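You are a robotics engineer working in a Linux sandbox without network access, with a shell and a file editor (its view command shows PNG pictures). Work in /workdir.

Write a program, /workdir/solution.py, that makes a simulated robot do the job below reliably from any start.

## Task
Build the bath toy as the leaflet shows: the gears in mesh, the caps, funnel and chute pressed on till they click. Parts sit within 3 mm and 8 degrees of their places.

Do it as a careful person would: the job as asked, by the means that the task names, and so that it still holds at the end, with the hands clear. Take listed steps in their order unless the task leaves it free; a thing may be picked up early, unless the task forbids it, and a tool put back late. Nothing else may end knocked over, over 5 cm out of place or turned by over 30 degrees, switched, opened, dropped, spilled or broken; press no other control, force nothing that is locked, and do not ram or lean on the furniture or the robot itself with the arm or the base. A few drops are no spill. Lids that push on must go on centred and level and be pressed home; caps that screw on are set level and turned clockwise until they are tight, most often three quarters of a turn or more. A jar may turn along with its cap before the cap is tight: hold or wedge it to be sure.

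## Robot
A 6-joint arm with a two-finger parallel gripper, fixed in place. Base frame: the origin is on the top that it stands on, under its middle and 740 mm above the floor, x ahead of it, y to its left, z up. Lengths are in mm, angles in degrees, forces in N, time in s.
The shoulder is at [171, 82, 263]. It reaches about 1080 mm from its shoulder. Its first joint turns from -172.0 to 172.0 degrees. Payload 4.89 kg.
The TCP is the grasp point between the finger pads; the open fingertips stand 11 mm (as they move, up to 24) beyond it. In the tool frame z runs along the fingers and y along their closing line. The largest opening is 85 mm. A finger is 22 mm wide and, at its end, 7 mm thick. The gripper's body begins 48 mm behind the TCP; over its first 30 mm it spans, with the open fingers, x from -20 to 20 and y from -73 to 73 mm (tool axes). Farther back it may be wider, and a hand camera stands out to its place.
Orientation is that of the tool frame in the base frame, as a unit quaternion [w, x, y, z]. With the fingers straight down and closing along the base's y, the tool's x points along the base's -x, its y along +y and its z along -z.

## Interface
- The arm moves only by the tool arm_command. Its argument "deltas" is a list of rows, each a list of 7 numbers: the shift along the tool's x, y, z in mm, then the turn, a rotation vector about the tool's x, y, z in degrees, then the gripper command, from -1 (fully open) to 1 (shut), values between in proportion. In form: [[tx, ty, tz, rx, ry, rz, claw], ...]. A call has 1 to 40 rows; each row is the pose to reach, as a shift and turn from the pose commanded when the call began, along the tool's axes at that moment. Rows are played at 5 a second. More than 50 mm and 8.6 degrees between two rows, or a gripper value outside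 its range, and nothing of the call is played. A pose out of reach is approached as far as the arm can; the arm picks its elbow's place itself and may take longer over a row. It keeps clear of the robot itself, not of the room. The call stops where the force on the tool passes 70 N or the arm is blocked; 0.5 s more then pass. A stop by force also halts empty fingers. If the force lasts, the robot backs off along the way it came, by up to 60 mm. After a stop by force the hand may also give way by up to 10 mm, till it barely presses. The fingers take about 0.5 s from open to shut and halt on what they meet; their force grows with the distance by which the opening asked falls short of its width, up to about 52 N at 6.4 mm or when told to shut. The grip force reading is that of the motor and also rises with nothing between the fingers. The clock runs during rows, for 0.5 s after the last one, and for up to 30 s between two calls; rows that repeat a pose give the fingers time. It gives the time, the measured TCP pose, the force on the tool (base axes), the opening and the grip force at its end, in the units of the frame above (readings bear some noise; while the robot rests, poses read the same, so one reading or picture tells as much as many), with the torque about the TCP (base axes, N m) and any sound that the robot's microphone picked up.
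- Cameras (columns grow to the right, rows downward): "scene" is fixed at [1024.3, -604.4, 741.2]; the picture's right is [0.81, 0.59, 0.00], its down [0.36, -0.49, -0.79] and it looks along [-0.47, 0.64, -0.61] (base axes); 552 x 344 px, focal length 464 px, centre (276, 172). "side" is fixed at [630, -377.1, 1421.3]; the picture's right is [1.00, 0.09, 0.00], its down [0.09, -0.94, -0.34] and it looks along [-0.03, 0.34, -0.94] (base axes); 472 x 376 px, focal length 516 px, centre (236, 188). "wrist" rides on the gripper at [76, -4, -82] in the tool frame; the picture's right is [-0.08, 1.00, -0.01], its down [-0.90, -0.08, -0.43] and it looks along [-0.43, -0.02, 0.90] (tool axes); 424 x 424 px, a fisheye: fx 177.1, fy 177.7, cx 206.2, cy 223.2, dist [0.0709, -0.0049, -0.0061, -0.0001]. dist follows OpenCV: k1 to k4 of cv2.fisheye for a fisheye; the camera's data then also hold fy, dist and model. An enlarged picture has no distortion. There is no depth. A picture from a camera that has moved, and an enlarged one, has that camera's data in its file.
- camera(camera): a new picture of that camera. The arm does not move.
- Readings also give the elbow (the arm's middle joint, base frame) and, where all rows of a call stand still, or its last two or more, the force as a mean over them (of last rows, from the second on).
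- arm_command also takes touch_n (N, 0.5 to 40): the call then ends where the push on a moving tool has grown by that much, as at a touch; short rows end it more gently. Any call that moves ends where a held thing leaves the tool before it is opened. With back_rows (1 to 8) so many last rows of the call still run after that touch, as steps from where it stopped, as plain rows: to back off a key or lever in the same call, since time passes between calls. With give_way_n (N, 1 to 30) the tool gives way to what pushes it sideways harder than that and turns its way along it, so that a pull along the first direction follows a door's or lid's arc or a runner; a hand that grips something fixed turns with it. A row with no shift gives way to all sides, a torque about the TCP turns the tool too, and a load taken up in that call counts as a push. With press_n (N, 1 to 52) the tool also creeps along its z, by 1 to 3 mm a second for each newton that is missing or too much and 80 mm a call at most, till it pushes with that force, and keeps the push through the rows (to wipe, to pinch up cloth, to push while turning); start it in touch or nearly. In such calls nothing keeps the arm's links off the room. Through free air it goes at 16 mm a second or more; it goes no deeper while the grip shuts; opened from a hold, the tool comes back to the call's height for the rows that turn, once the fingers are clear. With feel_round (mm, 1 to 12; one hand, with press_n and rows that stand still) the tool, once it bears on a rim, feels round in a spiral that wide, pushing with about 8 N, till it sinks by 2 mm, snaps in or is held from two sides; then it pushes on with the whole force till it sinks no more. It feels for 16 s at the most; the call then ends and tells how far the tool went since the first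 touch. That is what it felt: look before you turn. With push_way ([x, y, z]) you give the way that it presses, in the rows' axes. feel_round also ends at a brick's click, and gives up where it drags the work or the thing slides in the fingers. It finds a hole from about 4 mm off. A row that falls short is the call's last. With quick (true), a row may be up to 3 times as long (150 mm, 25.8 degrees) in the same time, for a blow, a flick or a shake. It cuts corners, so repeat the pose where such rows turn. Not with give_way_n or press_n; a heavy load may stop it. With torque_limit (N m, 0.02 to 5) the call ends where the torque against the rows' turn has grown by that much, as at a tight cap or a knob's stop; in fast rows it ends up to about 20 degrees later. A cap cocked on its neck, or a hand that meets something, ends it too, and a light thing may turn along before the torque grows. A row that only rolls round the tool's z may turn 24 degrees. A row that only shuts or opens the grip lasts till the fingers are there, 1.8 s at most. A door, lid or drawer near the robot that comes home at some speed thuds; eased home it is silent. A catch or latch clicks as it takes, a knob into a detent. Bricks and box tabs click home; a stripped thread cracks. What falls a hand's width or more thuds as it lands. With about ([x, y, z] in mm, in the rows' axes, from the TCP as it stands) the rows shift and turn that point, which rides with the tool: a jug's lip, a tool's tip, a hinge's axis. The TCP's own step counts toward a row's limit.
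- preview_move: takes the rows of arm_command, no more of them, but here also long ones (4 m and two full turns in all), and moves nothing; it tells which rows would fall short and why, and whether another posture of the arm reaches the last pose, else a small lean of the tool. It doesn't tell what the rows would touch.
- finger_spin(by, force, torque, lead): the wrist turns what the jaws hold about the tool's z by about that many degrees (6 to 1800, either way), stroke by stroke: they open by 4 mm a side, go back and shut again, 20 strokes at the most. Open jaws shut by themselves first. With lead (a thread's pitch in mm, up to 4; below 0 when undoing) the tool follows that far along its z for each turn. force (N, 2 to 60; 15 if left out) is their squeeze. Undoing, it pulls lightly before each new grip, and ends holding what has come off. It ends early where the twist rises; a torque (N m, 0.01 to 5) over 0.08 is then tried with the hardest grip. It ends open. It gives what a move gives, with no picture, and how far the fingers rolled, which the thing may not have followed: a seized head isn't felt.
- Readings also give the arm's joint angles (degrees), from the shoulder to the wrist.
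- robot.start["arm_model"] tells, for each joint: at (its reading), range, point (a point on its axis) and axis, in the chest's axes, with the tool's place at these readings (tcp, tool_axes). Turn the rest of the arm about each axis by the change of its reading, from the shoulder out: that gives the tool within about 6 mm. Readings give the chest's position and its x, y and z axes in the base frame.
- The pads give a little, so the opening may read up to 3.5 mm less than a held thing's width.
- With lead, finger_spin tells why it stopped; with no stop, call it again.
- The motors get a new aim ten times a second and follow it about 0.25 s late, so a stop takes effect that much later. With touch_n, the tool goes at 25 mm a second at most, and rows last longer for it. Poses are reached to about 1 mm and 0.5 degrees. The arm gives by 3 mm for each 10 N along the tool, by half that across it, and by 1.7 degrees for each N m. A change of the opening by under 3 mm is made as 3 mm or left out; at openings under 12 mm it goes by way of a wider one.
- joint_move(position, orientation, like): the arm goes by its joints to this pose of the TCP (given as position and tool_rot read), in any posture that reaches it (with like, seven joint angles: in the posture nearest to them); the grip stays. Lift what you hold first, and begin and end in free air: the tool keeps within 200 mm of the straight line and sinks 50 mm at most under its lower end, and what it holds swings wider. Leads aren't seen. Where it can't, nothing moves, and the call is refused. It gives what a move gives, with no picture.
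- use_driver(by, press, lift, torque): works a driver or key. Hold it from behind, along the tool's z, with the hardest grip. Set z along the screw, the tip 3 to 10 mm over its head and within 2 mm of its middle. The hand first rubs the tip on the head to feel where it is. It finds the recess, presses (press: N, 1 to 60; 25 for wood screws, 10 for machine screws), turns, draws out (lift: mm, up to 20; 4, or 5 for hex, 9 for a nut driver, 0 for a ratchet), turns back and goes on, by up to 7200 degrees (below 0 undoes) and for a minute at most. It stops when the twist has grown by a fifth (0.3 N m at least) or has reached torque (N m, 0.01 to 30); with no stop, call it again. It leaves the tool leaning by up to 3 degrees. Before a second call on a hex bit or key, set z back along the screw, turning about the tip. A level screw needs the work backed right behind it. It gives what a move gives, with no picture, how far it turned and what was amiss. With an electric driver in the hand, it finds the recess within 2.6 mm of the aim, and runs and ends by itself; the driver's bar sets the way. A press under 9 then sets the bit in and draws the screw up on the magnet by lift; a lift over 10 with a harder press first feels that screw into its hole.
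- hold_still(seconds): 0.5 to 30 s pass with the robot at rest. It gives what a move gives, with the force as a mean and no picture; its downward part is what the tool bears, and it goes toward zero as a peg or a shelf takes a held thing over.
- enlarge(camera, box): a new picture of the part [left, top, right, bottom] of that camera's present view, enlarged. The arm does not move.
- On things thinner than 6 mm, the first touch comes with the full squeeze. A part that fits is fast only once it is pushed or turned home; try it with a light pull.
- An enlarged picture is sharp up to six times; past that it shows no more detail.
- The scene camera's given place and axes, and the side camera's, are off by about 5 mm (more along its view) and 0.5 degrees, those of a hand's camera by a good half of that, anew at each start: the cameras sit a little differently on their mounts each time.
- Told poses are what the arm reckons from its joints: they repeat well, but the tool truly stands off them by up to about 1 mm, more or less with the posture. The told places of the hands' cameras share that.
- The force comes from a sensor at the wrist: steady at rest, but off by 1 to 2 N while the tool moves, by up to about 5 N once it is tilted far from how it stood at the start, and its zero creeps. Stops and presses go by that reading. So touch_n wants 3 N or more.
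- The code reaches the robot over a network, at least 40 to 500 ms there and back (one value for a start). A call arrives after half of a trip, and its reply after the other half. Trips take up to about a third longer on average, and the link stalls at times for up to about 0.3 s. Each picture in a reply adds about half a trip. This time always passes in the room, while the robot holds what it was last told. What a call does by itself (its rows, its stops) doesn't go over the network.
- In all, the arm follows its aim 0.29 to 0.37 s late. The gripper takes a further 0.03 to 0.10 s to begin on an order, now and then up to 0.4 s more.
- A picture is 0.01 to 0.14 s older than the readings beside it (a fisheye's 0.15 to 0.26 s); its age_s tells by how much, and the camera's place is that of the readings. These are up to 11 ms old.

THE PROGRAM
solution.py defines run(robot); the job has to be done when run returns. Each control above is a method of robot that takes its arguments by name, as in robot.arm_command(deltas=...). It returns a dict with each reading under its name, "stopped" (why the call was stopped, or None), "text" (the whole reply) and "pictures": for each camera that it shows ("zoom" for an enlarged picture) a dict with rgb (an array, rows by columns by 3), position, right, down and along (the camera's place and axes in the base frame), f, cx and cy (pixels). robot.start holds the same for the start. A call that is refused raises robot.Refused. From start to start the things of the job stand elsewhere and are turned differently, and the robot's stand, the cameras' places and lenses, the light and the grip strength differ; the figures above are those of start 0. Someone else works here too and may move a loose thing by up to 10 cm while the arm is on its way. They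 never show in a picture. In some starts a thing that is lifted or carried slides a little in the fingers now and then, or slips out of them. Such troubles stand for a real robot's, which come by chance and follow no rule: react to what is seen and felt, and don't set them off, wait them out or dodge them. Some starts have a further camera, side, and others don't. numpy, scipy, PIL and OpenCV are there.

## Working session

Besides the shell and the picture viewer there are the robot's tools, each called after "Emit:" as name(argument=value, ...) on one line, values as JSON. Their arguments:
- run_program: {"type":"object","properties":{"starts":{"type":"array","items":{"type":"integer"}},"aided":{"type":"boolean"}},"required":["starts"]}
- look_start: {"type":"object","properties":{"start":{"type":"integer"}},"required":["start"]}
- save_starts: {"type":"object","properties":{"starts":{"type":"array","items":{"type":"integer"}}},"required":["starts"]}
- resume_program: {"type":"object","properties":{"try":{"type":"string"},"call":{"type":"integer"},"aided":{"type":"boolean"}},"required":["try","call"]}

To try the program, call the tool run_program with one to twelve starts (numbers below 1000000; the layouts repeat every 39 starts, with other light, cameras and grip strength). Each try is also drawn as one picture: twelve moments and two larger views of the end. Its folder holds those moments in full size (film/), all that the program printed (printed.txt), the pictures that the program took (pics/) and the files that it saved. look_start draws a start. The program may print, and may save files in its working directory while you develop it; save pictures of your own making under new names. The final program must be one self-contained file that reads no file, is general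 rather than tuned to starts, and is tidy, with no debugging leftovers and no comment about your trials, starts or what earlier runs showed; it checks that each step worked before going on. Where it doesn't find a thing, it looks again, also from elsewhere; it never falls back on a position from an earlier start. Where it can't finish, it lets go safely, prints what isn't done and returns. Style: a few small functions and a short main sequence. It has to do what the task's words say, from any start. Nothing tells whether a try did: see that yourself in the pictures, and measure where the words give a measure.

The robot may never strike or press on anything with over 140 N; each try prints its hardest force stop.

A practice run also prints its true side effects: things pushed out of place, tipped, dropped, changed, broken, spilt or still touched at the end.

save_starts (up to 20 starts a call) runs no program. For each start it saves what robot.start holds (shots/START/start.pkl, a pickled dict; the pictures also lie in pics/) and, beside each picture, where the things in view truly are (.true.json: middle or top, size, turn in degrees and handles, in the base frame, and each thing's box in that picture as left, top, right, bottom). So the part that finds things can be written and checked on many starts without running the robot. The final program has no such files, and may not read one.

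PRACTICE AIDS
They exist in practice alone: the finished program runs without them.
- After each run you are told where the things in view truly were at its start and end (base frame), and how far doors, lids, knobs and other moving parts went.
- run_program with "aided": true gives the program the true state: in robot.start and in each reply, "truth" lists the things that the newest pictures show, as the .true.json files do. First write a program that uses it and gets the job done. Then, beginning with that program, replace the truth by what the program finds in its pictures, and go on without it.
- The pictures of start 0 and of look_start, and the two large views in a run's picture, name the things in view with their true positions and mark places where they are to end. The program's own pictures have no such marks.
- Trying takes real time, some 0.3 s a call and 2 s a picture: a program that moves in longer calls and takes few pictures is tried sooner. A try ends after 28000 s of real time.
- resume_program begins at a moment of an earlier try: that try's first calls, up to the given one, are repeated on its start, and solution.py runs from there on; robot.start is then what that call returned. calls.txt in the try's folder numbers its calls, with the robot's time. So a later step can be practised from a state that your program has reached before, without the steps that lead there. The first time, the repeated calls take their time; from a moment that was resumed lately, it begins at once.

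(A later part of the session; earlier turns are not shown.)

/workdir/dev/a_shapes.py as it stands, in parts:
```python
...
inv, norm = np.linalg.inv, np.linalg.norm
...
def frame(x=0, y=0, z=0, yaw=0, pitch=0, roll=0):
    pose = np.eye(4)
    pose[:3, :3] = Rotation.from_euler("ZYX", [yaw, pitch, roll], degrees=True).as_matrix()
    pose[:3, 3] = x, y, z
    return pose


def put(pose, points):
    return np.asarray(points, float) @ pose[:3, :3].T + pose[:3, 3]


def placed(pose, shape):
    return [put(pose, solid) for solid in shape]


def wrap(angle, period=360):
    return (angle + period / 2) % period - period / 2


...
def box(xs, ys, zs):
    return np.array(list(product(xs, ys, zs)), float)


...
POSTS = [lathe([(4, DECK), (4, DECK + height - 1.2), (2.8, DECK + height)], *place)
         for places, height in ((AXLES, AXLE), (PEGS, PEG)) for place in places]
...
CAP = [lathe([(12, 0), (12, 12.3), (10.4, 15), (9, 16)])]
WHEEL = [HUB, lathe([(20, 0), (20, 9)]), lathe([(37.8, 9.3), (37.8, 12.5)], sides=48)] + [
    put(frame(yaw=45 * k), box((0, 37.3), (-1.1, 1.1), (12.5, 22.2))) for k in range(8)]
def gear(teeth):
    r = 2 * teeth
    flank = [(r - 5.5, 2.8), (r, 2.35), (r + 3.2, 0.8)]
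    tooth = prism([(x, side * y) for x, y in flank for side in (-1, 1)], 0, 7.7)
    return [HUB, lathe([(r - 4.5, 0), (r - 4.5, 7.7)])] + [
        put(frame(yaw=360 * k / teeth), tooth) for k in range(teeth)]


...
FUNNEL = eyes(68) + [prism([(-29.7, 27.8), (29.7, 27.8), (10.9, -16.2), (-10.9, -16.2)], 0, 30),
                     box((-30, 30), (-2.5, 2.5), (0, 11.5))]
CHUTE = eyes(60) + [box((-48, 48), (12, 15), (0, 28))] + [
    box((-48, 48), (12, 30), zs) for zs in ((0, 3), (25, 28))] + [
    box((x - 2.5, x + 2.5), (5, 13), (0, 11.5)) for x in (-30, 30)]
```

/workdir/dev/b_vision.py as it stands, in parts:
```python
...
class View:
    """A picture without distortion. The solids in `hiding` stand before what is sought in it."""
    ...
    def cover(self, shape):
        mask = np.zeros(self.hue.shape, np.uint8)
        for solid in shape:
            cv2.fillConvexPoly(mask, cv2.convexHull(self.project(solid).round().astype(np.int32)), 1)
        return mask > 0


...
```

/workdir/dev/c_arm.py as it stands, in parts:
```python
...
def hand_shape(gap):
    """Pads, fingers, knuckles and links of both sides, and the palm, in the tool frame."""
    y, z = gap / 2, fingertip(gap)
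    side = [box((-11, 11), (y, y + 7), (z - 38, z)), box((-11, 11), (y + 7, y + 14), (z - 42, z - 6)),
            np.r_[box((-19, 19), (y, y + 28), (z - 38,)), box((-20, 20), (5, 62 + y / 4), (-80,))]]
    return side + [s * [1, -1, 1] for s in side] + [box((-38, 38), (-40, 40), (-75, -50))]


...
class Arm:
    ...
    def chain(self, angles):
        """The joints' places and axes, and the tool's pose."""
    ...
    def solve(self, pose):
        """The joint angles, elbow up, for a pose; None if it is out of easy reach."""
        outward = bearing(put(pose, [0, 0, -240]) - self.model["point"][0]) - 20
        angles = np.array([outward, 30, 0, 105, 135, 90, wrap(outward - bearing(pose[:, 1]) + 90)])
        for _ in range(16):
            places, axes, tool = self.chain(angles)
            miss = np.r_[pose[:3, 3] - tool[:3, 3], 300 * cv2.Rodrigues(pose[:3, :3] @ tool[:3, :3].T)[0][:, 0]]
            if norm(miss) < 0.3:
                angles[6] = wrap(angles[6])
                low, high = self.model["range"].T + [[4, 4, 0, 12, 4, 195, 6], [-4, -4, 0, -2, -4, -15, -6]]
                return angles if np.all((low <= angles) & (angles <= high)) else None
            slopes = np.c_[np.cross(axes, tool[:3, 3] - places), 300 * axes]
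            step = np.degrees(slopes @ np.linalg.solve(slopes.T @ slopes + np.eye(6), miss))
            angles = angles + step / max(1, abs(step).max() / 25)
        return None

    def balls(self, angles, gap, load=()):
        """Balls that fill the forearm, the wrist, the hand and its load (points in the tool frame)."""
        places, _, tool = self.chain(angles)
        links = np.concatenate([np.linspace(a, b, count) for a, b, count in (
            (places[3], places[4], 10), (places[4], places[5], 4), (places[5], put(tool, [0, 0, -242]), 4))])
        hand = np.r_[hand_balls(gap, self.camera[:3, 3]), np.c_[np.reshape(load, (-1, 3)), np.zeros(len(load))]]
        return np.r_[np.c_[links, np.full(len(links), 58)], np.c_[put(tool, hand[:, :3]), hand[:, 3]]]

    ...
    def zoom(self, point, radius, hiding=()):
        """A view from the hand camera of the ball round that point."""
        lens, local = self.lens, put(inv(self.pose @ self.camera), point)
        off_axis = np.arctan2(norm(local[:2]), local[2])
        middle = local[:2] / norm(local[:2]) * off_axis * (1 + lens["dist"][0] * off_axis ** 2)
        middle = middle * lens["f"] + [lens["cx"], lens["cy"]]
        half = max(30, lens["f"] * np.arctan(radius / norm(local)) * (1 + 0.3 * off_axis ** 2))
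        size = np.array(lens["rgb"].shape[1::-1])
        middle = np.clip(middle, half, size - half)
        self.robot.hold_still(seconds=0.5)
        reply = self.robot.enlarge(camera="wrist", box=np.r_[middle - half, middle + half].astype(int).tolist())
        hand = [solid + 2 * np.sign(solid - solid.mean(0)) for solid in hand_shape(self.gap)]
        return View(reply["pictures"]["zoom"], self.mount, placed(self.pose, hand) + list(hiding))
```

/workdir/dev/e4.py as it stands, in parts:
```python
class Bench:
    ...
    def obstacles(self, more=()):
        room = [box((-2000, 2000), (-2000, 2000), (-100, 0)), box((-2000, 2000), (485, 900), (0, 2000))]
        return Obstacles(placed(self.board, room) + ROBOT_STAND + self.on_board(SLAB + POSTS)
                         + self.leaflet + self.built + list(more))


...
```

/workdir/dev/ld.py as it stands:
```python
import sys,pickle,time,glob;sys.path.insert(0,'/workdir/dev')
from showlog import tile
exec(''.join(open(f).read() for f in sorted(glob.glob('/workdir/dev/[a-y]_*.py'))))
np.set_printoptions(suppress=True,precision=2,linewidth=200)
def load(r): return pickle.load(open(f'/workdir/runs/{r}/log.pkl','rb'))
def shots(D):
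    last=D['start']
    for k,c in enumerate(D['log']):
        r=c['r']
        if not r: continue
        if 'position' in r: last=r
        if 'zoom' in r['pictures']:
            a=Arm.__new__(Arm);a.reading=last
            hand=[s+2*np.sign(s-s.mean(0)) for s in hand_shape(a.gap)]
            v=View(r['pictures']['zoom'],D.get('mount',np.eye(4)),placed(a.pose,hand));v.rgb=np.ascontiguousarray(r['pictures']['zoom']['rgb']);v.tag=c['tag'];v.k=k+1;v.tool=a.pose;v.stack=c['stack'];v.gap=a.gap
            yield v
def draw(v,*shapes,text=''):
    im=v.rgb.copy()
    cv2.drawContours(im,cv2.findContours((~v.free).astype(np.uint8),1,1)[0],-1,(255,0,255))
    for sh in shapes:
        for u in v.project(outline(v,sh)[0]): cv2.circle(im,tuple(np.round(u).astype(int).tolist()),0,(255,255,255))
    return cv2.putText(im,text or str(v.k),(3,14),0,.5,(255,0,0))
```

View /tmp/m.png

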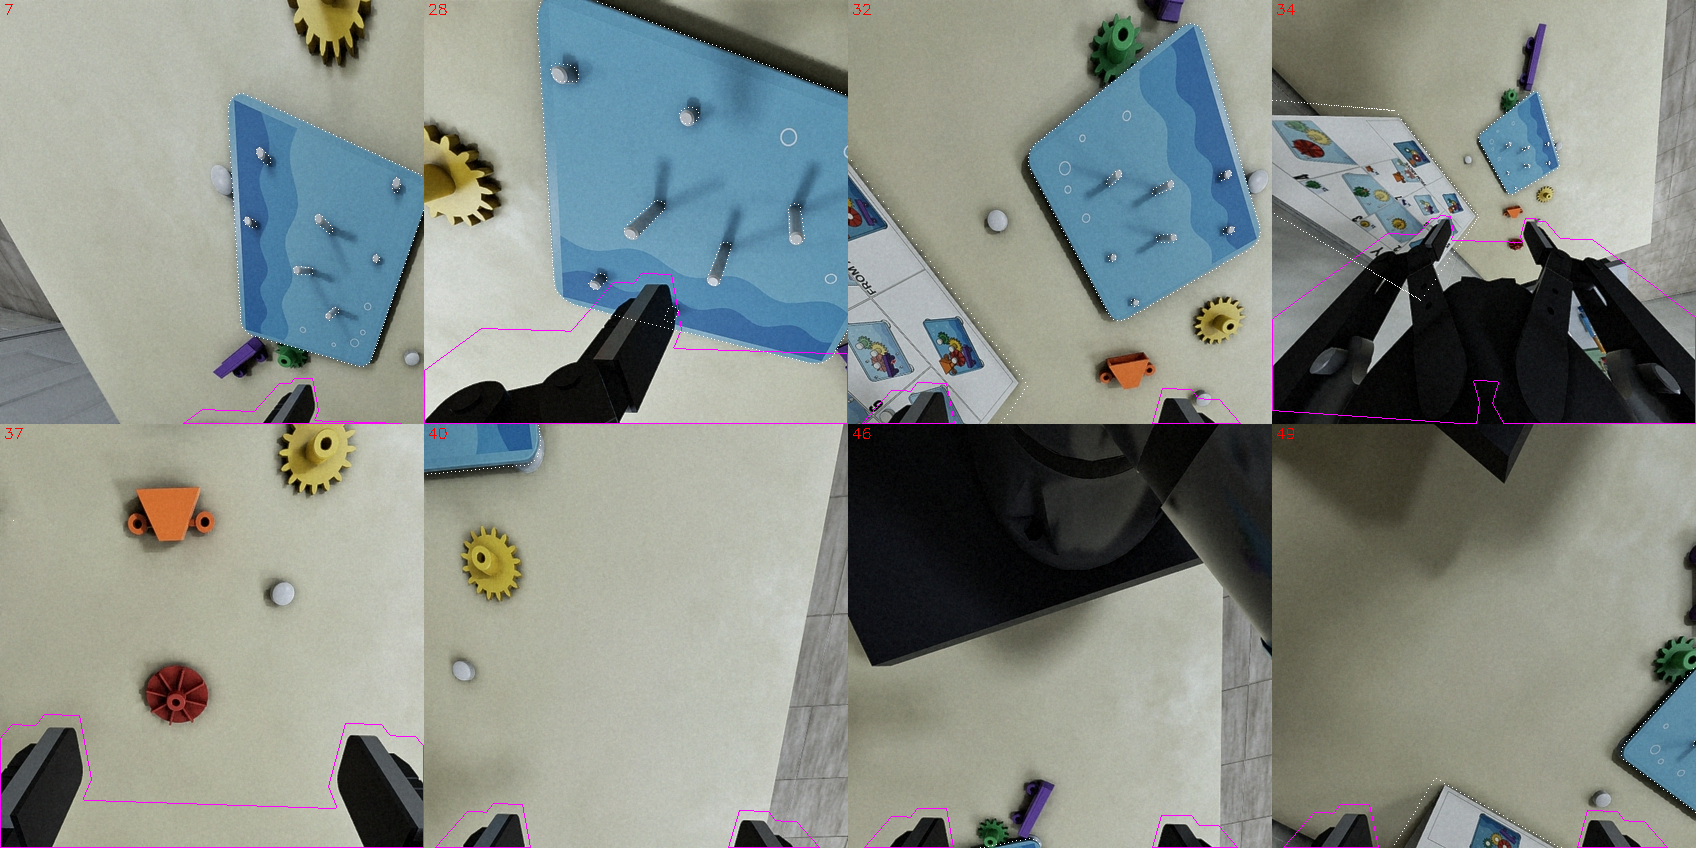

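```bash
cd /workdir; python3 - <<'E'
s=open('dev/c_arm.py').read()
s=s.replace('''            np.r_[box((-19, 19), (y, y + 28), (z - 38,)), box((-20, 20), (5, 62 + y / 4), (-80,))]]
    return side + [s * [1, -1, 1] for s in side] + [box((-38, 38), (-40, 40), (-75, -50))]''','''            np.r_[box((-19, 19), (y, y + 12), (z - 42,)), box((-14, 14), (y + 33,), (z - 50,)),
                  box((-20, 20), (5, 62 + y / 4), (-80,))]]
    return side + [s * [1, -1, 1] for s in side] + [box((-38, 38), (-40, 40), (-80, -63))]''')
s=s.replace('''        places, _, tool = self.chain(angles)
        links = np.concatenate([np.linspace(a, b, count) for a, b, count in (
            (places[3], places[4], 10), (places[4], places[5], 4), (places[5], put(tool, [0, 0, -242]), 4))])''','''        places, axes, tool = self.chain(angles)
        bends = [places[3] + 135 * axes[3], *places[3:6], put(tool, [0, 0, -242])]
        links = np.concatenate([np.linspace(a, b, int(norm(b - a) / 40) + 2) for a, b in zip(bends, bends[1:])])''').replace('fill the forearm,','fill the elbow, the forearm,')
i=s.index("        lens, local = self.lens");j=s.index("        self.robot.hold_still")
s=s[:i]+'''        lens, local = self.lens, put(inv(self.pose @ self.camera), point)
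        sides = np.arctan2(local[:2], local[2])[:, None] + np.arctan(radius / norm(local)) * np.linspace(-1, 1, 5)
        window = np.stack(np.meshgrid(*np.tan(np.clip(sides, -0.85, 0.85))), -1)
        slope = norm(window, axis=2, keepdims=True) + 1e-9
        bent = np.arctan(slope) * (1 + lens["dist"][0] * np.arctan(slope) ** 2)
        pixels = window / slope * bent * lens["f"] + [lens["cx"], lens["cy"]]
        part = [pixels[:, 0, 0].max(), pixels[0, :, 1].max(), pixels[:, -1, 0].min(), pixels[-1, :, 1].min()]
'''+s[j:]
s=s.replace("box=np.r_[middle - half, middle + half].astype(int).tolist()","box=[round(v) for v in part]")
open('dev/c_arm.py','w').write(s)
s=open('dev/e4.py').read()
s=s.replace("box((-2000, 2000), (485, 900), (0, 2000))]","box((-2000, 2000), (485, 900), (0, 2000)), box((770, 1200), (-2000, 2000), (0, 2000))]")
open('dev/e4.py','w').write(s)
E
cat dev/a_shapes.py dev/b_vision.py dev/c_arm.py dev/e4.py dev/z_wrap.py > solution.py
cat >> dev/ld.py <<'E'
SH={'paddle wheel':(WHEEL,np.eye(4)),'large gear':(gear(16),np.eye(4)),'small gear':(gear(12),np.eye(4)),'hub cap':(CAP,np.eye(4)),'toy funnel':(FUNNEL,frame(0,-5.8)),'water chute':(CHUTE,frame(-5,-12,0,-14))}
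def true_pose(t,sc):
    o=SH[t['name']][1].copy();o[:3,3]*=sc
    return frame(*t['centre'][:2],t['foot_top_z'][0],t['yaw'])@o,[s*sc for s in SH[t['name']][0]]
E
python3 - <<'E'
exec(open('/workdir/dev/ld.py').read())
R=pickle.load(open('dev/layouts.pkl','rb'))
S={}
for s in range(39):
    d=pickle.load(open(f'shots/{s}/start.pkl','rb'))
    for c in('scene','side'):
        v=View(d['pictures'][c])
        for t in R[s]['things']:
            if t['name'] in('leaflet','hub cap'): continue
            P,sh=true_pose(t,R[s]['sc']);m=v.cover(placed(P,sh))
            m=cv2.dilate(m.astype(np.uint8),np.ones((9,9)))>0
            if m.sum()<100: continue
            ring=(cv2.dilate(m.astype(np.uint8),np.ones((15,15)))>0)&~m
            h0={'paddle wheel':0,'large gear':50,'small gear':125,'toy funnel':25,'water chute':270}[t['name']]
            q=m&(v.saturation>.45)&(abs(wrap(v.hue-h0))<40)&(v.value>.15)
            if q.sum()<.15*m.sum(): continue
            S.setdefault(t['name'],[]).append([h0+np.median(wrap(v.hue[q]-h0)),np.median(v.saturation[q]),np.median(v.value[q])])
            S.setdefault('table',[]).append([np.median(wrap(v.hue[ring])),np.median(v.saturation[ring]),np.median(v.value[ring])])
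        for nm,b in(('board',box((-90,90),(-20,80),(18,))),('wave',box((-90,90),(-92,-78),(18,)))):
            q=v.cover(placed(R[s]['B'],[b*R[s]['sc']]))
            if c=='scene':S.setdefault(nm,[]).append([np.median(v.hue[q]),np.median(v.saturation[q]),np.median(v.value[q])])
for k,a in S.items(): print(k,len(a),*np.percentile(a,[0,5,50,95,100],axis=0).T)
for r in sorted(glob.glob('runs/008*'))+['runs/007_start28']:
    D=load(r[5:]);V=list(shots(D));sh=placed(D['board'],[s[64:]*D['scale'] for s in POSTS])
    w=np.median(np.concatenate([v.colour[v.cover(sh)&v.free] for v in V if v.tag=='cal']),0)
    print(r,'peg',(w[:3]*100).round(1),end=' ')
    for v in V:
        if v.tag=='near hub cap':
            m=np.any([v.cover(placed(*true_pose(t,D['scale']))) for t in D['things'] if t['name']=='hub cap'],0)
            print('cap',(np.median(v.colour[m],0)*[100,100,100,1]).round(1),'bg',(np.median(v.colour[~m],0)*[100,100,100,1]).round(1),end=' ');break
    print()
E
```

```text
paddle wheel 77 [-7.71 -6.44  3.56 11.44 14.19] [0.59 0.7  0.8  0.92 0.94] [0.33 0.36 0.44 0.56 0.58]
table 362 [ -0.16  23.04  51.4   91.62 131.27] [0.04 0.09 0.17 0.26 0.38] [0.41 0.54 0.69 0.84 0.97]
large gear 77 [36.32 40.27 47.33 57.14 63.73] [0.54 0.62 0.71 0.8  0.83] [0.44 0.54 0.66 0.83 0.95]
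small gear 69 [100.35 110.58 120.41 131.91 137.8 ] [0.49 0.51 0.56 0.64 0.71] [0.22 0.27 0.39 0.49 0.61]
toy funnel 78 [18.91 21.42 28.64 36.7  43.82] [0.57 0.63 0.73 0.82 0.88] [0.38 0.47 0.66 0.81 0.91]
water chute 61 [253.61 255.68 262.32 271.44 281.52] [0.47 0.47 0.53 0.6  0.63] [0.27 0.29 0.44 0.62 0.67]
board 39 [164.23 166.13 191.62 208.18 208.75] [0.25 0.28 0.39 0.52 0.56] [0.6  0.61 0.74 0.91 1.  ]
wave 39 [179.21 185.86 202.55 216.67 217.47] [0.55 0.57 0.72 0.82 0.87] [0.47 0.52 0.62 0.83 0.88]
runs/008_start0 peg [33.4 34.8 31.9] cap [33.6 34.7 31.7  6.4] bg [36.5 35.2 28.3  6.3] 
runs/008_start1 peg [33.  33.9 33.2] cap [33.5 34.  32.5  6.3] bg [36.5 36.2 27.3  6.1] 
runs/008_start18 peg [31.9 33.4 34.7] cap [32.1 33.4 34.6  6.3] bg [33.8 34.5 31.6  6.2] 
runs/008_start21 peg [33.1 33.8 33.3] cap [33.1 35.2 31.7  6.4] bg [35.  35.6 29.4  6.1] 
runs/008_start24 peg [33.9 34.  32.1] cap [34.2 33.9 31.9  6.4] bg [36.4 34.1 29.5  6.3] 
runs/008_start32 peg [32.5 34.3 33.2] cap [32.9 34.4 32.7  6.4] bg [34.3 34.5 31.2  6.3] 
runs/007_start28 peg [32.6 33.4 34.1] cap [32.8 33.8 33.4  5.9] bg [34.1 34.5 31.4  6.1] 
```

Emit:
run_program(starts=[32,8,19,35], aided=true)

```text
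start 32: the program ran to its end; ended at 114 s after 79 calls; force stops 0; side effects: none; picture: runs/009_start32/film.png
truly, at the start (base frame, mm): paddle wheel middle [414.0, -869.0, 14.0], turned -42.0 degrees; large gear middle [143.0, -402.0, 14.0], turned 9.0 degrees; small gear middle [251.0, -771.0, 14.0], turned -99.0 degrees; hub cap middle [543.0, -488.0, 5.0], turned 33.0 degrees; hub cap middle [368.0, -67.0, 5.0], turned 135.0 degrees; hub cap middle [262.0, -311.0, 5.0], turned -106.0 degrees; toy funnel middle [503.0, -317.0, 12.0], turned -6.0 degrees; water chute middle [178.0, -498.0, 11.0], turned -10.0 degrees; leaflet middle [-2.0, -527.0, 121.0], turned 105.0 degrees
truly, at the end (base frame, mm): paddle wheel middle [414.0, -869.0, 14.0], turned -42.0 degrees; large gear middle [143.0, -402.0, 14.0], turned 9.0 degrees; small gear middle [251.0, -771.0, 14.0], turned -99.0 degrees; hub cap middle [543.0, -488.0, 5.0], turned 33.0 degrees; hub cap middle [368.0, -67.0, 5.0], turned 135.0 degrees; hub cap middle [262.0, -311.0, 5.0], turned -106.0 degrees; toy funnel middle [503.0, -317.0, 12.0], turned -6.0 degrees; water chute middle [178.0, -498.0, 11.0], turned -10.0 degrees; leaflet middle [-2.0, -527.0, 121.0], turned 105.0 degrees
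 cpu 2

start 8: the program crashed; ended at 32 s after 20 calls; force stops 1, the hardest at 82 N; side effects: none; picture: runs/009_start8/film.png
truly, at the start (base frame, mm): paddle wheel middle [307.0, -152.0, 15.0], turned 38.0 degrees; large gear middle [641.0, -154.0, 15.0], turned 146.0 degrees; small gear middle [775.0, -404.0, 15.0], turned 174.0 degrees; hub cap middle [500.0, -162.0, 5.0], turned -108.0 degrees; hub cap middle [278.0, -291.0, 5.0], turned -125.0 degrees; hub cap middle [208.0, -95.0, 5.0], turned -153.0 degrees; toy funnel middle [200.0, -423.0, 13.0], turned -145.0 degrees; water chute middle [775.0, -561.0, 11.0], turned -13.0 degrees
truly, at the end (base frame, mm): paddle wheel middle [307.0, -152.0, 15.0], turned 38.0 degrees; large gear middle [641.0, -154.0, 15.0], turned 146.0 degrees; small gear middle [775.0, -404.0, 15.0], turned 174.0 degrees; hub cap middle [500.0, -162.0, 5.0], turned -108.0 degrees; hub cap middle [278.0, -291.0, 5.0], turned -125.0 degrees; hub cap middle [208.0, -95.0, 5.0], turned -153.0 degrees; toy funnel middle [200.0, -423.0, 13.0], turned -145.0 degrees; water chute middle [775.0, -561.0, 11.0], turned -13.0 degrees; leaflet middle [425.0, -663.0, 134.0], turned 165.0 degrees
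 cpu 1
Traceback (most recent call last):
  File "solution.py", line 594, in run
    try: _run(p)
         ~~~~^^^
  File "solution.py", line 530, in run
    go_look(arm, bench.obstacles(), put(frame(*middle, out + turn), [0, aside, 0]), distance, out + turn, slant, pitch)
    ~~~~~~~^^^^^^^^^^^^^^^^^^^^^^^^^^^^^^^^^^^^^^^^^^^^^^^^^^^^^^^^^^^^^^^^^^^^^^^^^^^^^^^^^^^^^^^^^^^^^^^^^^^^^^^^^^^^
  File "solution.py", line 514, in go_look
    raise Trouble("stopped on the way: " + arm.reading["stopped"])
<run_path>.Trouble: stopped on the way: stopped in row 5: the force on the tool passed its limit at 82 N (the readings are from after the stop); the commanded pose is now the measured one

start 19: the program ran to its end; ended at 99 s after 79 calls; force stops 0; side effects: none; picture: runs/009_start19/film.png
truly, at the start (base frame, mm): paddle wheel middle [311.0, 705.0, 16.0], turned -104.0 degrees; large gear middle [368.0, 211.0, 16.0], turned 49.0 degrees; small gear middle [482.0, 89.0, 16.0], turned -162.0 degrees; hub cap middle [375.0, 355.0, 6.0], turned 68.0 degrees; hub cap middle [206.0, 492.0, 6.0], turned -54.0 degrees; hub cap middle [163.0, 388.0, 6.0], turned -49.0 degrees; toy funnel middle [278.0, 827.0, 14.0], turned -171.0 degrees; water chute middle [177.0, 623.0, 13.0], turned 110.0 degrees; leaflet middle [631.0, 541.0, 126.0], turned -112.0 degrees
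truly, at the end (base frame, mm): paddle wheel middle [311.0, 705.0, 16.0], turned -104.0 degrees; large gear middle [368.0, 211.0, 16.0], turned 49.0 degrees; small gear middle [482.0, 89.0, 16.0], turned -162.0 degrees; hub cap middle [375.0, 355.0, 6.0], turned 68.0 degrees; hub cap middle [206.0, 492.0, 6.0], turned -54.0 degrees; hub cap middle [163.0, 388.0, 6.0], turned -49.0 degrees; toy funnel middle [278.0, 827.0, 14.0], turned -171.0 degrees; water chute middle [177.0, 623.0, 13.0], turned 110.0 degrees
 cpu 2

start 35: the program ran to its end; ended at 96 s after 78 calls; force stops 0; side effects: none; picture: runs/009_start35/film.png
truly, at the start (base frame, mm): paddle wheel middle [18.0, 423.0, 11.0], turned 144.0 degrees; large gear middle [260.0, 625.0, 11.0], turned -64.0 degrees; small gear middle [115.0, 880.0, 11.0], turned -83.0 degrees; hub cap middle [293.0, 298.0, 1.0], turned 135.0 degrees; hub cap middle [72.0, 797.0, 1.0], turned 142.0 degrees; hub cap middle [12.0, 838.0, 1.0], turned -79.0 degrees; toy funnel middle [320.0, 458.0, 9.0], turned -82.0 degrees; water chute middle [122.0, 463.0, 8.0], turned 6.0 degrees
truly, at the end (base frame, mm): paddle wheel middle [18.0, 423.0, 11.0], turned 144.0 degrees; large gear middle [260.0, 625.0, 11.0], turned -64.0 degrees; small gear middle [115.0, 880.0, 11.0], turned -83.0 degrees; hub cap middle [293.0, 298.0, 1.0], turned 135.0 degrees; hub cap middle [72.0, 797.0, 1.0], turned 142.0 degrees; hub cap middle [12.0, 838.0, 1.0], turned -79.0 degrees; toy funnel middle [320.0, 458.0, 9.0], turned -82.0 degrees; water chute middle [122.0, 463.0, 8.0], turned 6.0 degrees; leaflet middle [-192.0, 503.0, 131.0], turned 106.0 degrees
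 cpu 2
```

```bash
cd /workdir && ls -la . dev runs && cat dev/a_shapes.py
```

```text
.:
total 64
drwxr-xr-x  7 agent agent  4096 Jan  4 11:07 .
drwxr-xr-x 22 root  root   4096 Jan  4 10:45 ..
drwxr-xr-x  2 agent agent  4096 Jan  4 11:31 dev
-rw-r--r--  1 agent agent   520 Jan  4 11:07 mont.py
drwxr-xr-x  2 agent agent  4096 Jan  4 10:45 pics
drwxr-xr-x 18 agent agent  4096 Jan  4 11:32 runs
drwxr-xr-x 41 agent agent  4096 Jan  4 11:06 shots
-rw-r--r--  1 agent agent 29082 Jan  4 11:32 solution.py
drwxr-xr-x  3 agent agent  4096 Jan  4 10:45 start0

dev:
total 3456
drwxr-xr-x 2 agent agent    4096 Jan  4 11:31 .
drwxr-xr-x 7 agent agent    4096 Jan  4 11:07 ..
-rw-r--r-- 1 agent agent    4905 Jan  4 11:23 a_shapes.py
-rw-r--r-- 1 agent agent    8314 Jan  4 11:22 b_vision.py
-rw-r--r-- 1 agent agent    2342 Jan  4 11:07 base.py
-rw-r--r-- 1 agent agent    7478 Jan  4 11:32 c_arm.py
-rw-r--r-- 1 agent agent    1060 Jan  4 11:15 cal0.pkl
-rw-r--r-- 1 agent agent    1325 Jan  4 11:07 e1.py
-rw-r--r-- 1 agent agent    2117 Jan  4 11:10 e2.py
-rw-r--r-- 1 agent agent    2443 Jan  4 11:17 e3.py
-rw-r--r-- 1 agent agent    6404 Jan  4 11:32 e4.py
-rw-r--r-- 1 agent agent    1159 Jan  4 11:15 fit_board0.py
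-rw-r--r-- 1 agent agent     692 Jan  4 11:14 geo.py
-rw-r--r-- 1 agent agent    3944 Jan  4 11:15 gfit.py
-rw-r--r-- 1 agent agent    2597 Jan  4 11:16 layout.py
-rw-r--r-- 1 agent agent   60971 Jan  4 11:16 layouts.pkl
-rw-r--r-- 1 agent agent    1556 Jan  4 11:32 ld.py
-rw-r--r-- 1 agent agent 3379328 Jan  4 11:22 leaf.npy
-rw-r--r-- 1 agent agent     802 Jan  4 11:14 showlog.py
-rw-r--r-- 1 agent agent    1981 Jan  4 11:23 z_wrap.py

runs:
total 72
drwxr-xr-x 18 agent agent 4096 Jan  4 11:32 .
drwxr-xr-x  7 agent agent 4096 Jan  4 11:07 ..
drwxr-xr-x  4 agent agent 4096 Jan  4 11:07 003_start0
drwxr-xr-x  4 agent agent 4096 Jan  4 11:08 004_start0
drwxr-xr-x  4 agent agent 4096 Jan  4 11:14 005_start0
drwxr-xr-x  4 agent agent 4096 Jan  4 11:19 006_start0
drwxr-xr-x  4 agent agent 4096 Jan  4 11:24 007_start0
drwxr-xr-x  4 agent agent 4096 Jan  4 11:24 007_start28
drwxr-xr-x  4 agent agent 4096 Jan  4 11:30 008_start0
drwxr-xr-x  4 agent agent 4096 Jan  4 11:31 008_start1
drwxr-xr-x  4 agent agent 4096 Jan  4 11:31 008_start18
drwxr-xr-x  4 agent agent 4096 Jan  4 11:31 008_start21
drwxr-xr-x  4 agent agent 4096 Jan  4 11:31 008_start24
drwxr-xr-x  4 agent agent 4096 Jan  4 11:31 008_start32
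drwxr-xr-x  4 agent agent 4096 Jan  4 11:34 009_start19
drwxr-xr-x  4 agent agent 4096 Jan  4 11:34 009_start32
drwxr-xr-x  4 agent agent 4096 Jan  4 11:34 009_start35
drwxr-xr-x  4 agent agent 4096 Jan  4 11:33 009_start8
"""Builds the bath toy: large gear, small gear, paddle wheel, three caps, chute, funnel.

Things are found by fitting the outlines of their shapes to pictures. A shape is a list of
convex solids, each given by its corners; a pose is a 4 x 4 matrix. Units: mm, degrees, N.
"""
from dataclasses import dataclass
from itertools import product

import cv2
import numpy as np
from scipy.ndimage import gaussian_filter1d
from scipy.optimize import least_squares, minimize
from scipy.spatial import ConvexHull
from scipy.spatial.transform import Rotation


class Trouble(Exception):
    """A step did not work."""


# ---------------------------------------------------------------- geometry

inv, norm = np.linalg.inv, np.linalg.norm
DOWN = np.diag([-1.0, 1, -1, 1])  # the tool with its fingers straight down


def frame(x=0, y=0, z=0, yaw=0, pitch=0, roll=0):
    pose = np.eye(4)
    pose[:3, :3] = Rotation.from_euler("ZYX", [yaw, pitch, roll], degrees=True).as_matrix()
    pose[:3, 3] = x, y, z
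    return pose


def put(pose, points):
    return np.asarray(points, float) @ pose[:3, :3].T + pose[:3, 3]


def placed(pose, shape):
    return [put(pose, solid) for solid in shape]


def wrap(angle, period=360):
    return (angle + period / 2) % period - period / 2


def bearing(vector):
    return np.degrees(np.arctan2(vector[1], vector[0]))


def turn_of(pose):
    return Rotation.from_matrix(pose[:3, :3]).as_rotvec(degrees=True)


def tilt_of(pose):
    return np.degrees(np.arccos(np.clip(pose[2, 2], -1, 1)))


def share(pose, part):
    """That part of the pose's shift and turn."""
    result = frame(*pose[:3, 3] * part)
    result[:3, :3] = Rotation.from_rotvec(turn_of(pose) * part, degrees=True).as_matrix()
    return result


def prism(corners, low, high):
    return np.array([[x, y, z] for z in (low, high) for x, y in corners], float)


def box(xs, ys, zs):
    return np.array(list(product(xs, ys, zs)), float)


def lathe(profile, x=0, y=0, sides=32):
    """A round solid from (radius, height) pairs."""
    angles = np.arange(sides) * 2 * np.pi / sides
    return np.array([[x + r * np.cos(a), y + r * np.sin(a), z] for r, z in profile for a in angles])


class Obstacles:
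    """Convex solids, for asking how far balls (x, y, z, radius) stay from them."""

    def __init__(self, solids):
        faces = [np.unique(ConvexHull(s).equations.round(4), axis=0) for s in solids]
        self.firsts = np.cumsum([0] + [len(f) for f in faces[:-1]])
        self.faces = np.concatenate(faces).astype(np.float32)

    def clearance(self, balls):
        beyond = np.c_[balls[:, :3], np.ones(len(balls))].astype(np.float32) @ self.faces.T
        return (np.maximum.reduceat(beyond, self.firsts, axis=1).min(1) - balls[:, 3]).min()


# ---------------------------------------------------------------- the toy at its nominal size

DECK, AXLE, PEG = 18, 44.5, 11.7  # heights: the board's top; axles and pegs above it
WHEEL_AXLE, MIDDLE_AXLE, SMALL_AXLE = (-47.1, 5.1), (3.2, -11.3), (41.2, 31.0)
AXLES = [MIDDLE_AXLE, SMALL_AXLE, WHEEL_AXLE]
PEGS = [(-103.2, 67.15), (-35.2, 67.15), (-83.3, -68.0), (-25.0, -82.5)]
SLAB = [np.concatenate([lathe([(18, 12.5), (18, DECK)], x, y)
                        for x, y in product((-101.75, 101.75), (-85.7, 85.7))])]
POSTS = [lathe([(4, DECK), (4, DECK + height - 1.2), (2.8, DECK + height)], *place)
         for places, height in ((AXLES, AXLE), (PEGS, PEG)) for place in places]

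LEAFLET_FACE = frame(roll=62)  # from the middle of its foot
LEAFLET = [np.r_[put(LEAFLET_FACE, box((-212, 212), (0, 300), (0,))), box((-212, 212), (195,), (0,))]]
LEAFLET_DRAWINGS = [(-190, -108, 192, 245), (-98, 92, 175, 230), (118, 205, 175, 228),
                    (-186, -116, 102, 148), (-85, -15, 102, 148), (22, 98, 88, 118),
                    (-142, -58, 20, 75), (57, 138, 14, 77)]  # left, right, bottom, top

HUB = lathe([(10.9, 0), (10.9, 33), (9.9, 34)])
CAP = [lathe([(12, 0), (12, 12.3), (10.4, 15), (9, 16)])]
WHEEL = [HUB, lathe([(20, 0), (20, 9)]), lathe([(37.8, 9.3), (37.8, 12.5)], sides=48)] + [
    put(frame(yaw=45 * k), box((0, 37.3), (-1.1, 1.1), (12.5, 22.2))) for k in range(8)]


def gear(teeth):
    r = 2 * teeth
    flank = [(r - 5.5, 2.8), (r, 2.35), (r + 3.2, 0.8)]
    tooth = prism([(x, side * y) for x, y in flank for side in (-1, 1)], 0, 7.7)
    return [HUB, lathe([(r - 4.5, 0), (r - 4.5, 7.7)])] + [
        put(frame(yaw=360 * k / teeth), tooth) for k in range(teeth)]


def eyes(apart):
    return [lathe([(9.5, 0), (9.5, 12)], x) for x in (-apart / 2, apart / 2)]


FUNNEL = eyes(68) + [prism([(-29.7, 27.8), (29.7, 27.8), (10.9, -16.2), (-10.9, -16.2)], 0, 30),
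                     box((-30, 30), (-2.5, 2.5), (0, 11.5))]
CHUTE = eyes(60) + [box((-48, 48), (12, 15), (0, 28))] + [
    box((-48, 48), (12, 30), zs) for zs in ((0, 3), (25, 28))] + [
    box((x - 2.5, x + 2.5), (5, 13), (0, 11.5)) for x in (-30, 30)]
```

```bash
cd /workdir && cat dev/b_vision.py
```

```text
# ---------------------------------------------------------------- pictures

def camera_pose(picture):
    pose = np.eye(4)
    pose[:3] = np.c_[picture["right"], picture["down"], picture["along"], picture["position"]]
    return pose


class View:
    """A picture without distortion. The solids in `hiding` stand before what is sought in it."""

    def __init__(self, picture, mount=np.eye(4), hiding=()):
        self.pose = camera_pose(picture) @ mount
        self.f, self.centre = picture["f"], np.array([picture["cx"], picture["cy"]]) - 0.5
        rgb = cv2.GaussianBlur(np.asarray(picture["rgb"], np.float32), (0, 0), 0.8)
        self.hue, self.saturation, self.value = cv2.split(cv2.cvtColor(rgb / 255, cv2.COLOR_RGB2HSV))
        light = (rgb + 8).sum(2, keepdims=True)
        self.colour = np.dstack([(rgb + 8) / light, np.log(light)])  # red, green, blue shares; light
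        self.free = ~self.cover(hiding)

    def project(self, points, mount=np.eye(4)):
        local = put(inv(self.pose @ mount), points)
        return local[..., :2] / np.maximum(local[..., 2:], 5) * self.f + self.centre

    def onto(self, pixels, height):
        """Where the pixels' rays meet the level plane at that height."""
        rays = np.c_[(np.asarray(pixels) - self.centre) / self.f, np.ones(len(pixels))] @ self.pose[:3, :3].T
        return self.pose[:3, 3] + rays * (height - self.pose[2, 3]) / np.minimum(rays[:, 2:], -1e-3)

    def cover(self, shape):
        mask = np.zeros(self.hue.shape, np.uint8)
        for solid in shape:
            cv2.fillConvexPoly(mask, cv2.convexHull(self.project(solid).round().astype(np.int32)), 1)
        return mask > 0


def sample(image, pixels):
    """The image's values at rows of pixels; zero outside it."""
    return cv2.remap(np.asarray(image, np.float32), pixels.astype(np.float32), None, cv2.INTER_LINEAR)


def contours(mask):
    mask = cv2.morphologyEx(mask.astype(np.uint8), cv2.MORPH_OPEN, np.ones((3, 3)))
    return [c[:, 0] for c in cv2.findContours(mask, cv2.RETR_EXTERNAL, cv2.CHAIN_APPROX_NONE)[0] if len(c) > 20]


def outline(view, shape):
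    """Points on the shape's silhouette, and its outward normals in the picture."""
    points, normals, hulls = [], [], []
    for solid in shape:
        pixels = view.project(solid)
        ring = cv2.convexHull(pixels.astype(np.float32), returnPoints=False)[:, 0]
        ring = np.r_[ring, ring[0]]
        sides = np.diff(pixels[ring], axis=0)
        lengths = norm(sides, axis=1) + 1e-9
        outward = np.c_[sides[:, 1], -sides[:, 0]] / lengths[:, None]
        hulls.append((outward, (outward * pixels[ring[:-1]]).sum(1)))
        run = np.r_[0, np.cumsum(lengths)]
        stops = np.arange(2, run[-1], max(4, run[-1] / 400))
        points.append(np.stack([np.interp(stops, run, c) for c in solid[ring].T], 1))
        normals.append(outward[np.searchsorted(run, stops) - 1])
    points, normals = np.concatenate(points), np.concatenate(normals)
    outside = view.project(points) + 2 * normals
    bare = np.all([(outside @ n.T - offsets).max(1) > 0 for n, offsets in hulls], axis=0)
    return points[bare], normals[bare]


def edges(view, shape, reach):
    """Seeks the edge of the shape's colour within `reach` pixels of its outline.

    Gives the outline's visible points, their normals, the edge's pixels and its strengths.
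    """
    points, normals = outline(view, shape)
    steps = np.arange(-reach - 2, reach + 2.1, 0.5)
    lines = view.project(points)[:, None] + steps[:, None] * normals[:, None]
    seen = sample(view.free, lines).min(1) > 0.99 if len(lines) else np.zeros(0, bool)
    if not seen.any():
        return points[:0], normals[:0], normals[:0], np.zeros(0)
    points, normals, lines = points[seen], normals[seen], lines[seen]
    colours = sample(view.colour, lines)
    unlike = norm(colours[..., :3] - np.median(colours[:, :len(steps) // 2 - 3, :3], axis=(0, 1)), axis=2)
    rise = gaussian_filter1d(unlike, 1.5, order=1) + 0.03 * abs(gaussian_filter1d(colours[..., 3], 1.5, order=1))
    rows, peak = np.arange(len(rise)), rise[:, 3:-3].argmax(1) + 3
    before, top, after = (rise[rows, peak + k] for k in (-1, 0, 1))
    fine = np.clip((before - after) / (before - 2 * top + after - 1e-9), -2, 2) / 4
    return points, normals, lines[rows, peak] + fine[:, None] * normals, top


def refine(shapes, pose, views, slack, reaches=(16, 10, 6, 4, 3)):
    """Fits the shapes' outlines to the views. Gives their pose, their scale and the camera's shift.

    `slack` tells how far each may be off: the pose (as for frame), the scale, the camera's pose.
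    """
    slack = np.r_[slack, np.zeros(13 - len(slack))]

    def unpack(x):
        x = x * slack
        return pose @ frame(*x[:6]), 1 + x[6], frame(*x[7:])

    def as_seen(x, view):
        at, scale, mount = x
        return view.pose @ inv(view.pose @ mount) @ at @ np.diag([scale, scale, scale, 1])

    def misses(x):
        state = unpack(x)
        return np.concatenate([x] + [((view.project(put(as_seen(state, view), points)) - pixels) * normals).sum(1)
                                     for view, points, normals, pixels in found])

    x = np.zeros(13)
    for reach in reaches:
        found = []
        for view, shape in product(views, shapes):
            at = as_seen(unpack(x), view)
            points, normals, pixels, strength = edges(view, placed(at, shape), reach)
            if len(points):
                clear = strength > 0.3 * np.percentile(strength, 70)
                found.append((view, put(inv(at), points[clear]), normals[clear], pixels[clear]))
        x = least_squares(misses, x, loss="cauchy", f_scale=reach / 4, max_nfev=12).x
    return unpack(x)


def agreement(view, shape):
    """The share of the shape's visible outline that has an edge on it."""
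    points, _, pixels, strength = edges(view, shape, 8)
    return np.sum((norm(view.project(points) - pixels, axis=1) < 2) & (strength > 0.001)) / max(len(points), 25)


def spot_board(view):
    """The rough pose and scale of the board, from its blue patch; None if the view has none."""
    blue = (abs(view.hue - 188) < 50) & (view.saturation > 0.2) & (view.value > 0.2)
    for contour in sorted(contours(blue & view.free), key=len, reverse=True):
        rim = view.onto(contour, DECK - 5)[:, :2].astype(np.float32)
        middle, sides, yaw = cv2.minAreaRect(rim)
        if abs(max(sides) - 245) < 45 and abs(min(sides) - 212) < 40 and cv2.contourArea(rim) > 0.75 * np.prod(sides):
            poses = [frame(*middle, -5, yaw + turn) for turn in (0, 90, 180, 270)]
            waves = box(range(-80, 81, 10), (-85,), (DECK,))
            pose = min(poses, key=lambda p: sample(view.colour, view.project(put(p, waves))[None])[0, :, 0].mean())
            return refine([SLAB], pose, [view], [20, 20, 0, 10, 0, 0, 0.1], (8, 5, 3))[:2]
    return None


def spot_leaflet(views, board):
    """The leaflet's solid behind the board, from the pattern of its blue drawings, and how well it fits."""
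    grid = box(range(-200, 201, 12), range(6, 290, 12), (0,))
    drawn = np.any([(grid[:, 0] > left) & (grid[:, 0] < right) & (grid[:, 1] > bottom) & (grid[:, 1] < top)
                    for left, right, bottom, top in LEAFLET_DRAWINGS], axis=0)
    blues = [cv2.GaussianBlur(-view.colour[..., 0], (0, 0), 1.5) for view in views]

    def stand(x):
        return board @ frame(100 * x[0], 100 * x[1], 0, 20 * x[2]) @ np.diag([1 + 0.1 * np.tanh(x[3])] * 3 + [1])

    def misfit(x):
        total = 0
        for view, blue in zip(views, blues):
            pixels = view.project(put(stand(x) @ LEAFLET_FACE, grid))[None]
            values = sample(blue, pixels)[0]
            seen = values < -0.05
            if drawn[seen].sum() > 40 and not drawn[seen].all():
                values = np.clip(values[seen] - np.median(values[seen]), -0.01, 0.05)
                total -= seen.mean() * np.nan_to_num(np.corrcoef(values, drawn[seen])[0, 1])
        return total

    guess = min(product(np.arange(-2.5, 2.6, 0.25), np.arange(0.6, 3.7, 0.25), np.arange(-1.2, 1.3, 0.4), [0]), key=misfit)
    best = minimize(misfit, guess, method="Nelder-Mead",
                    options={"initial_simplex": guess + 0.25 * np.eye(5, 4), "xatol": 0.01})
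    return placed(stand(best.x), LEAFLET), -best.fun
```

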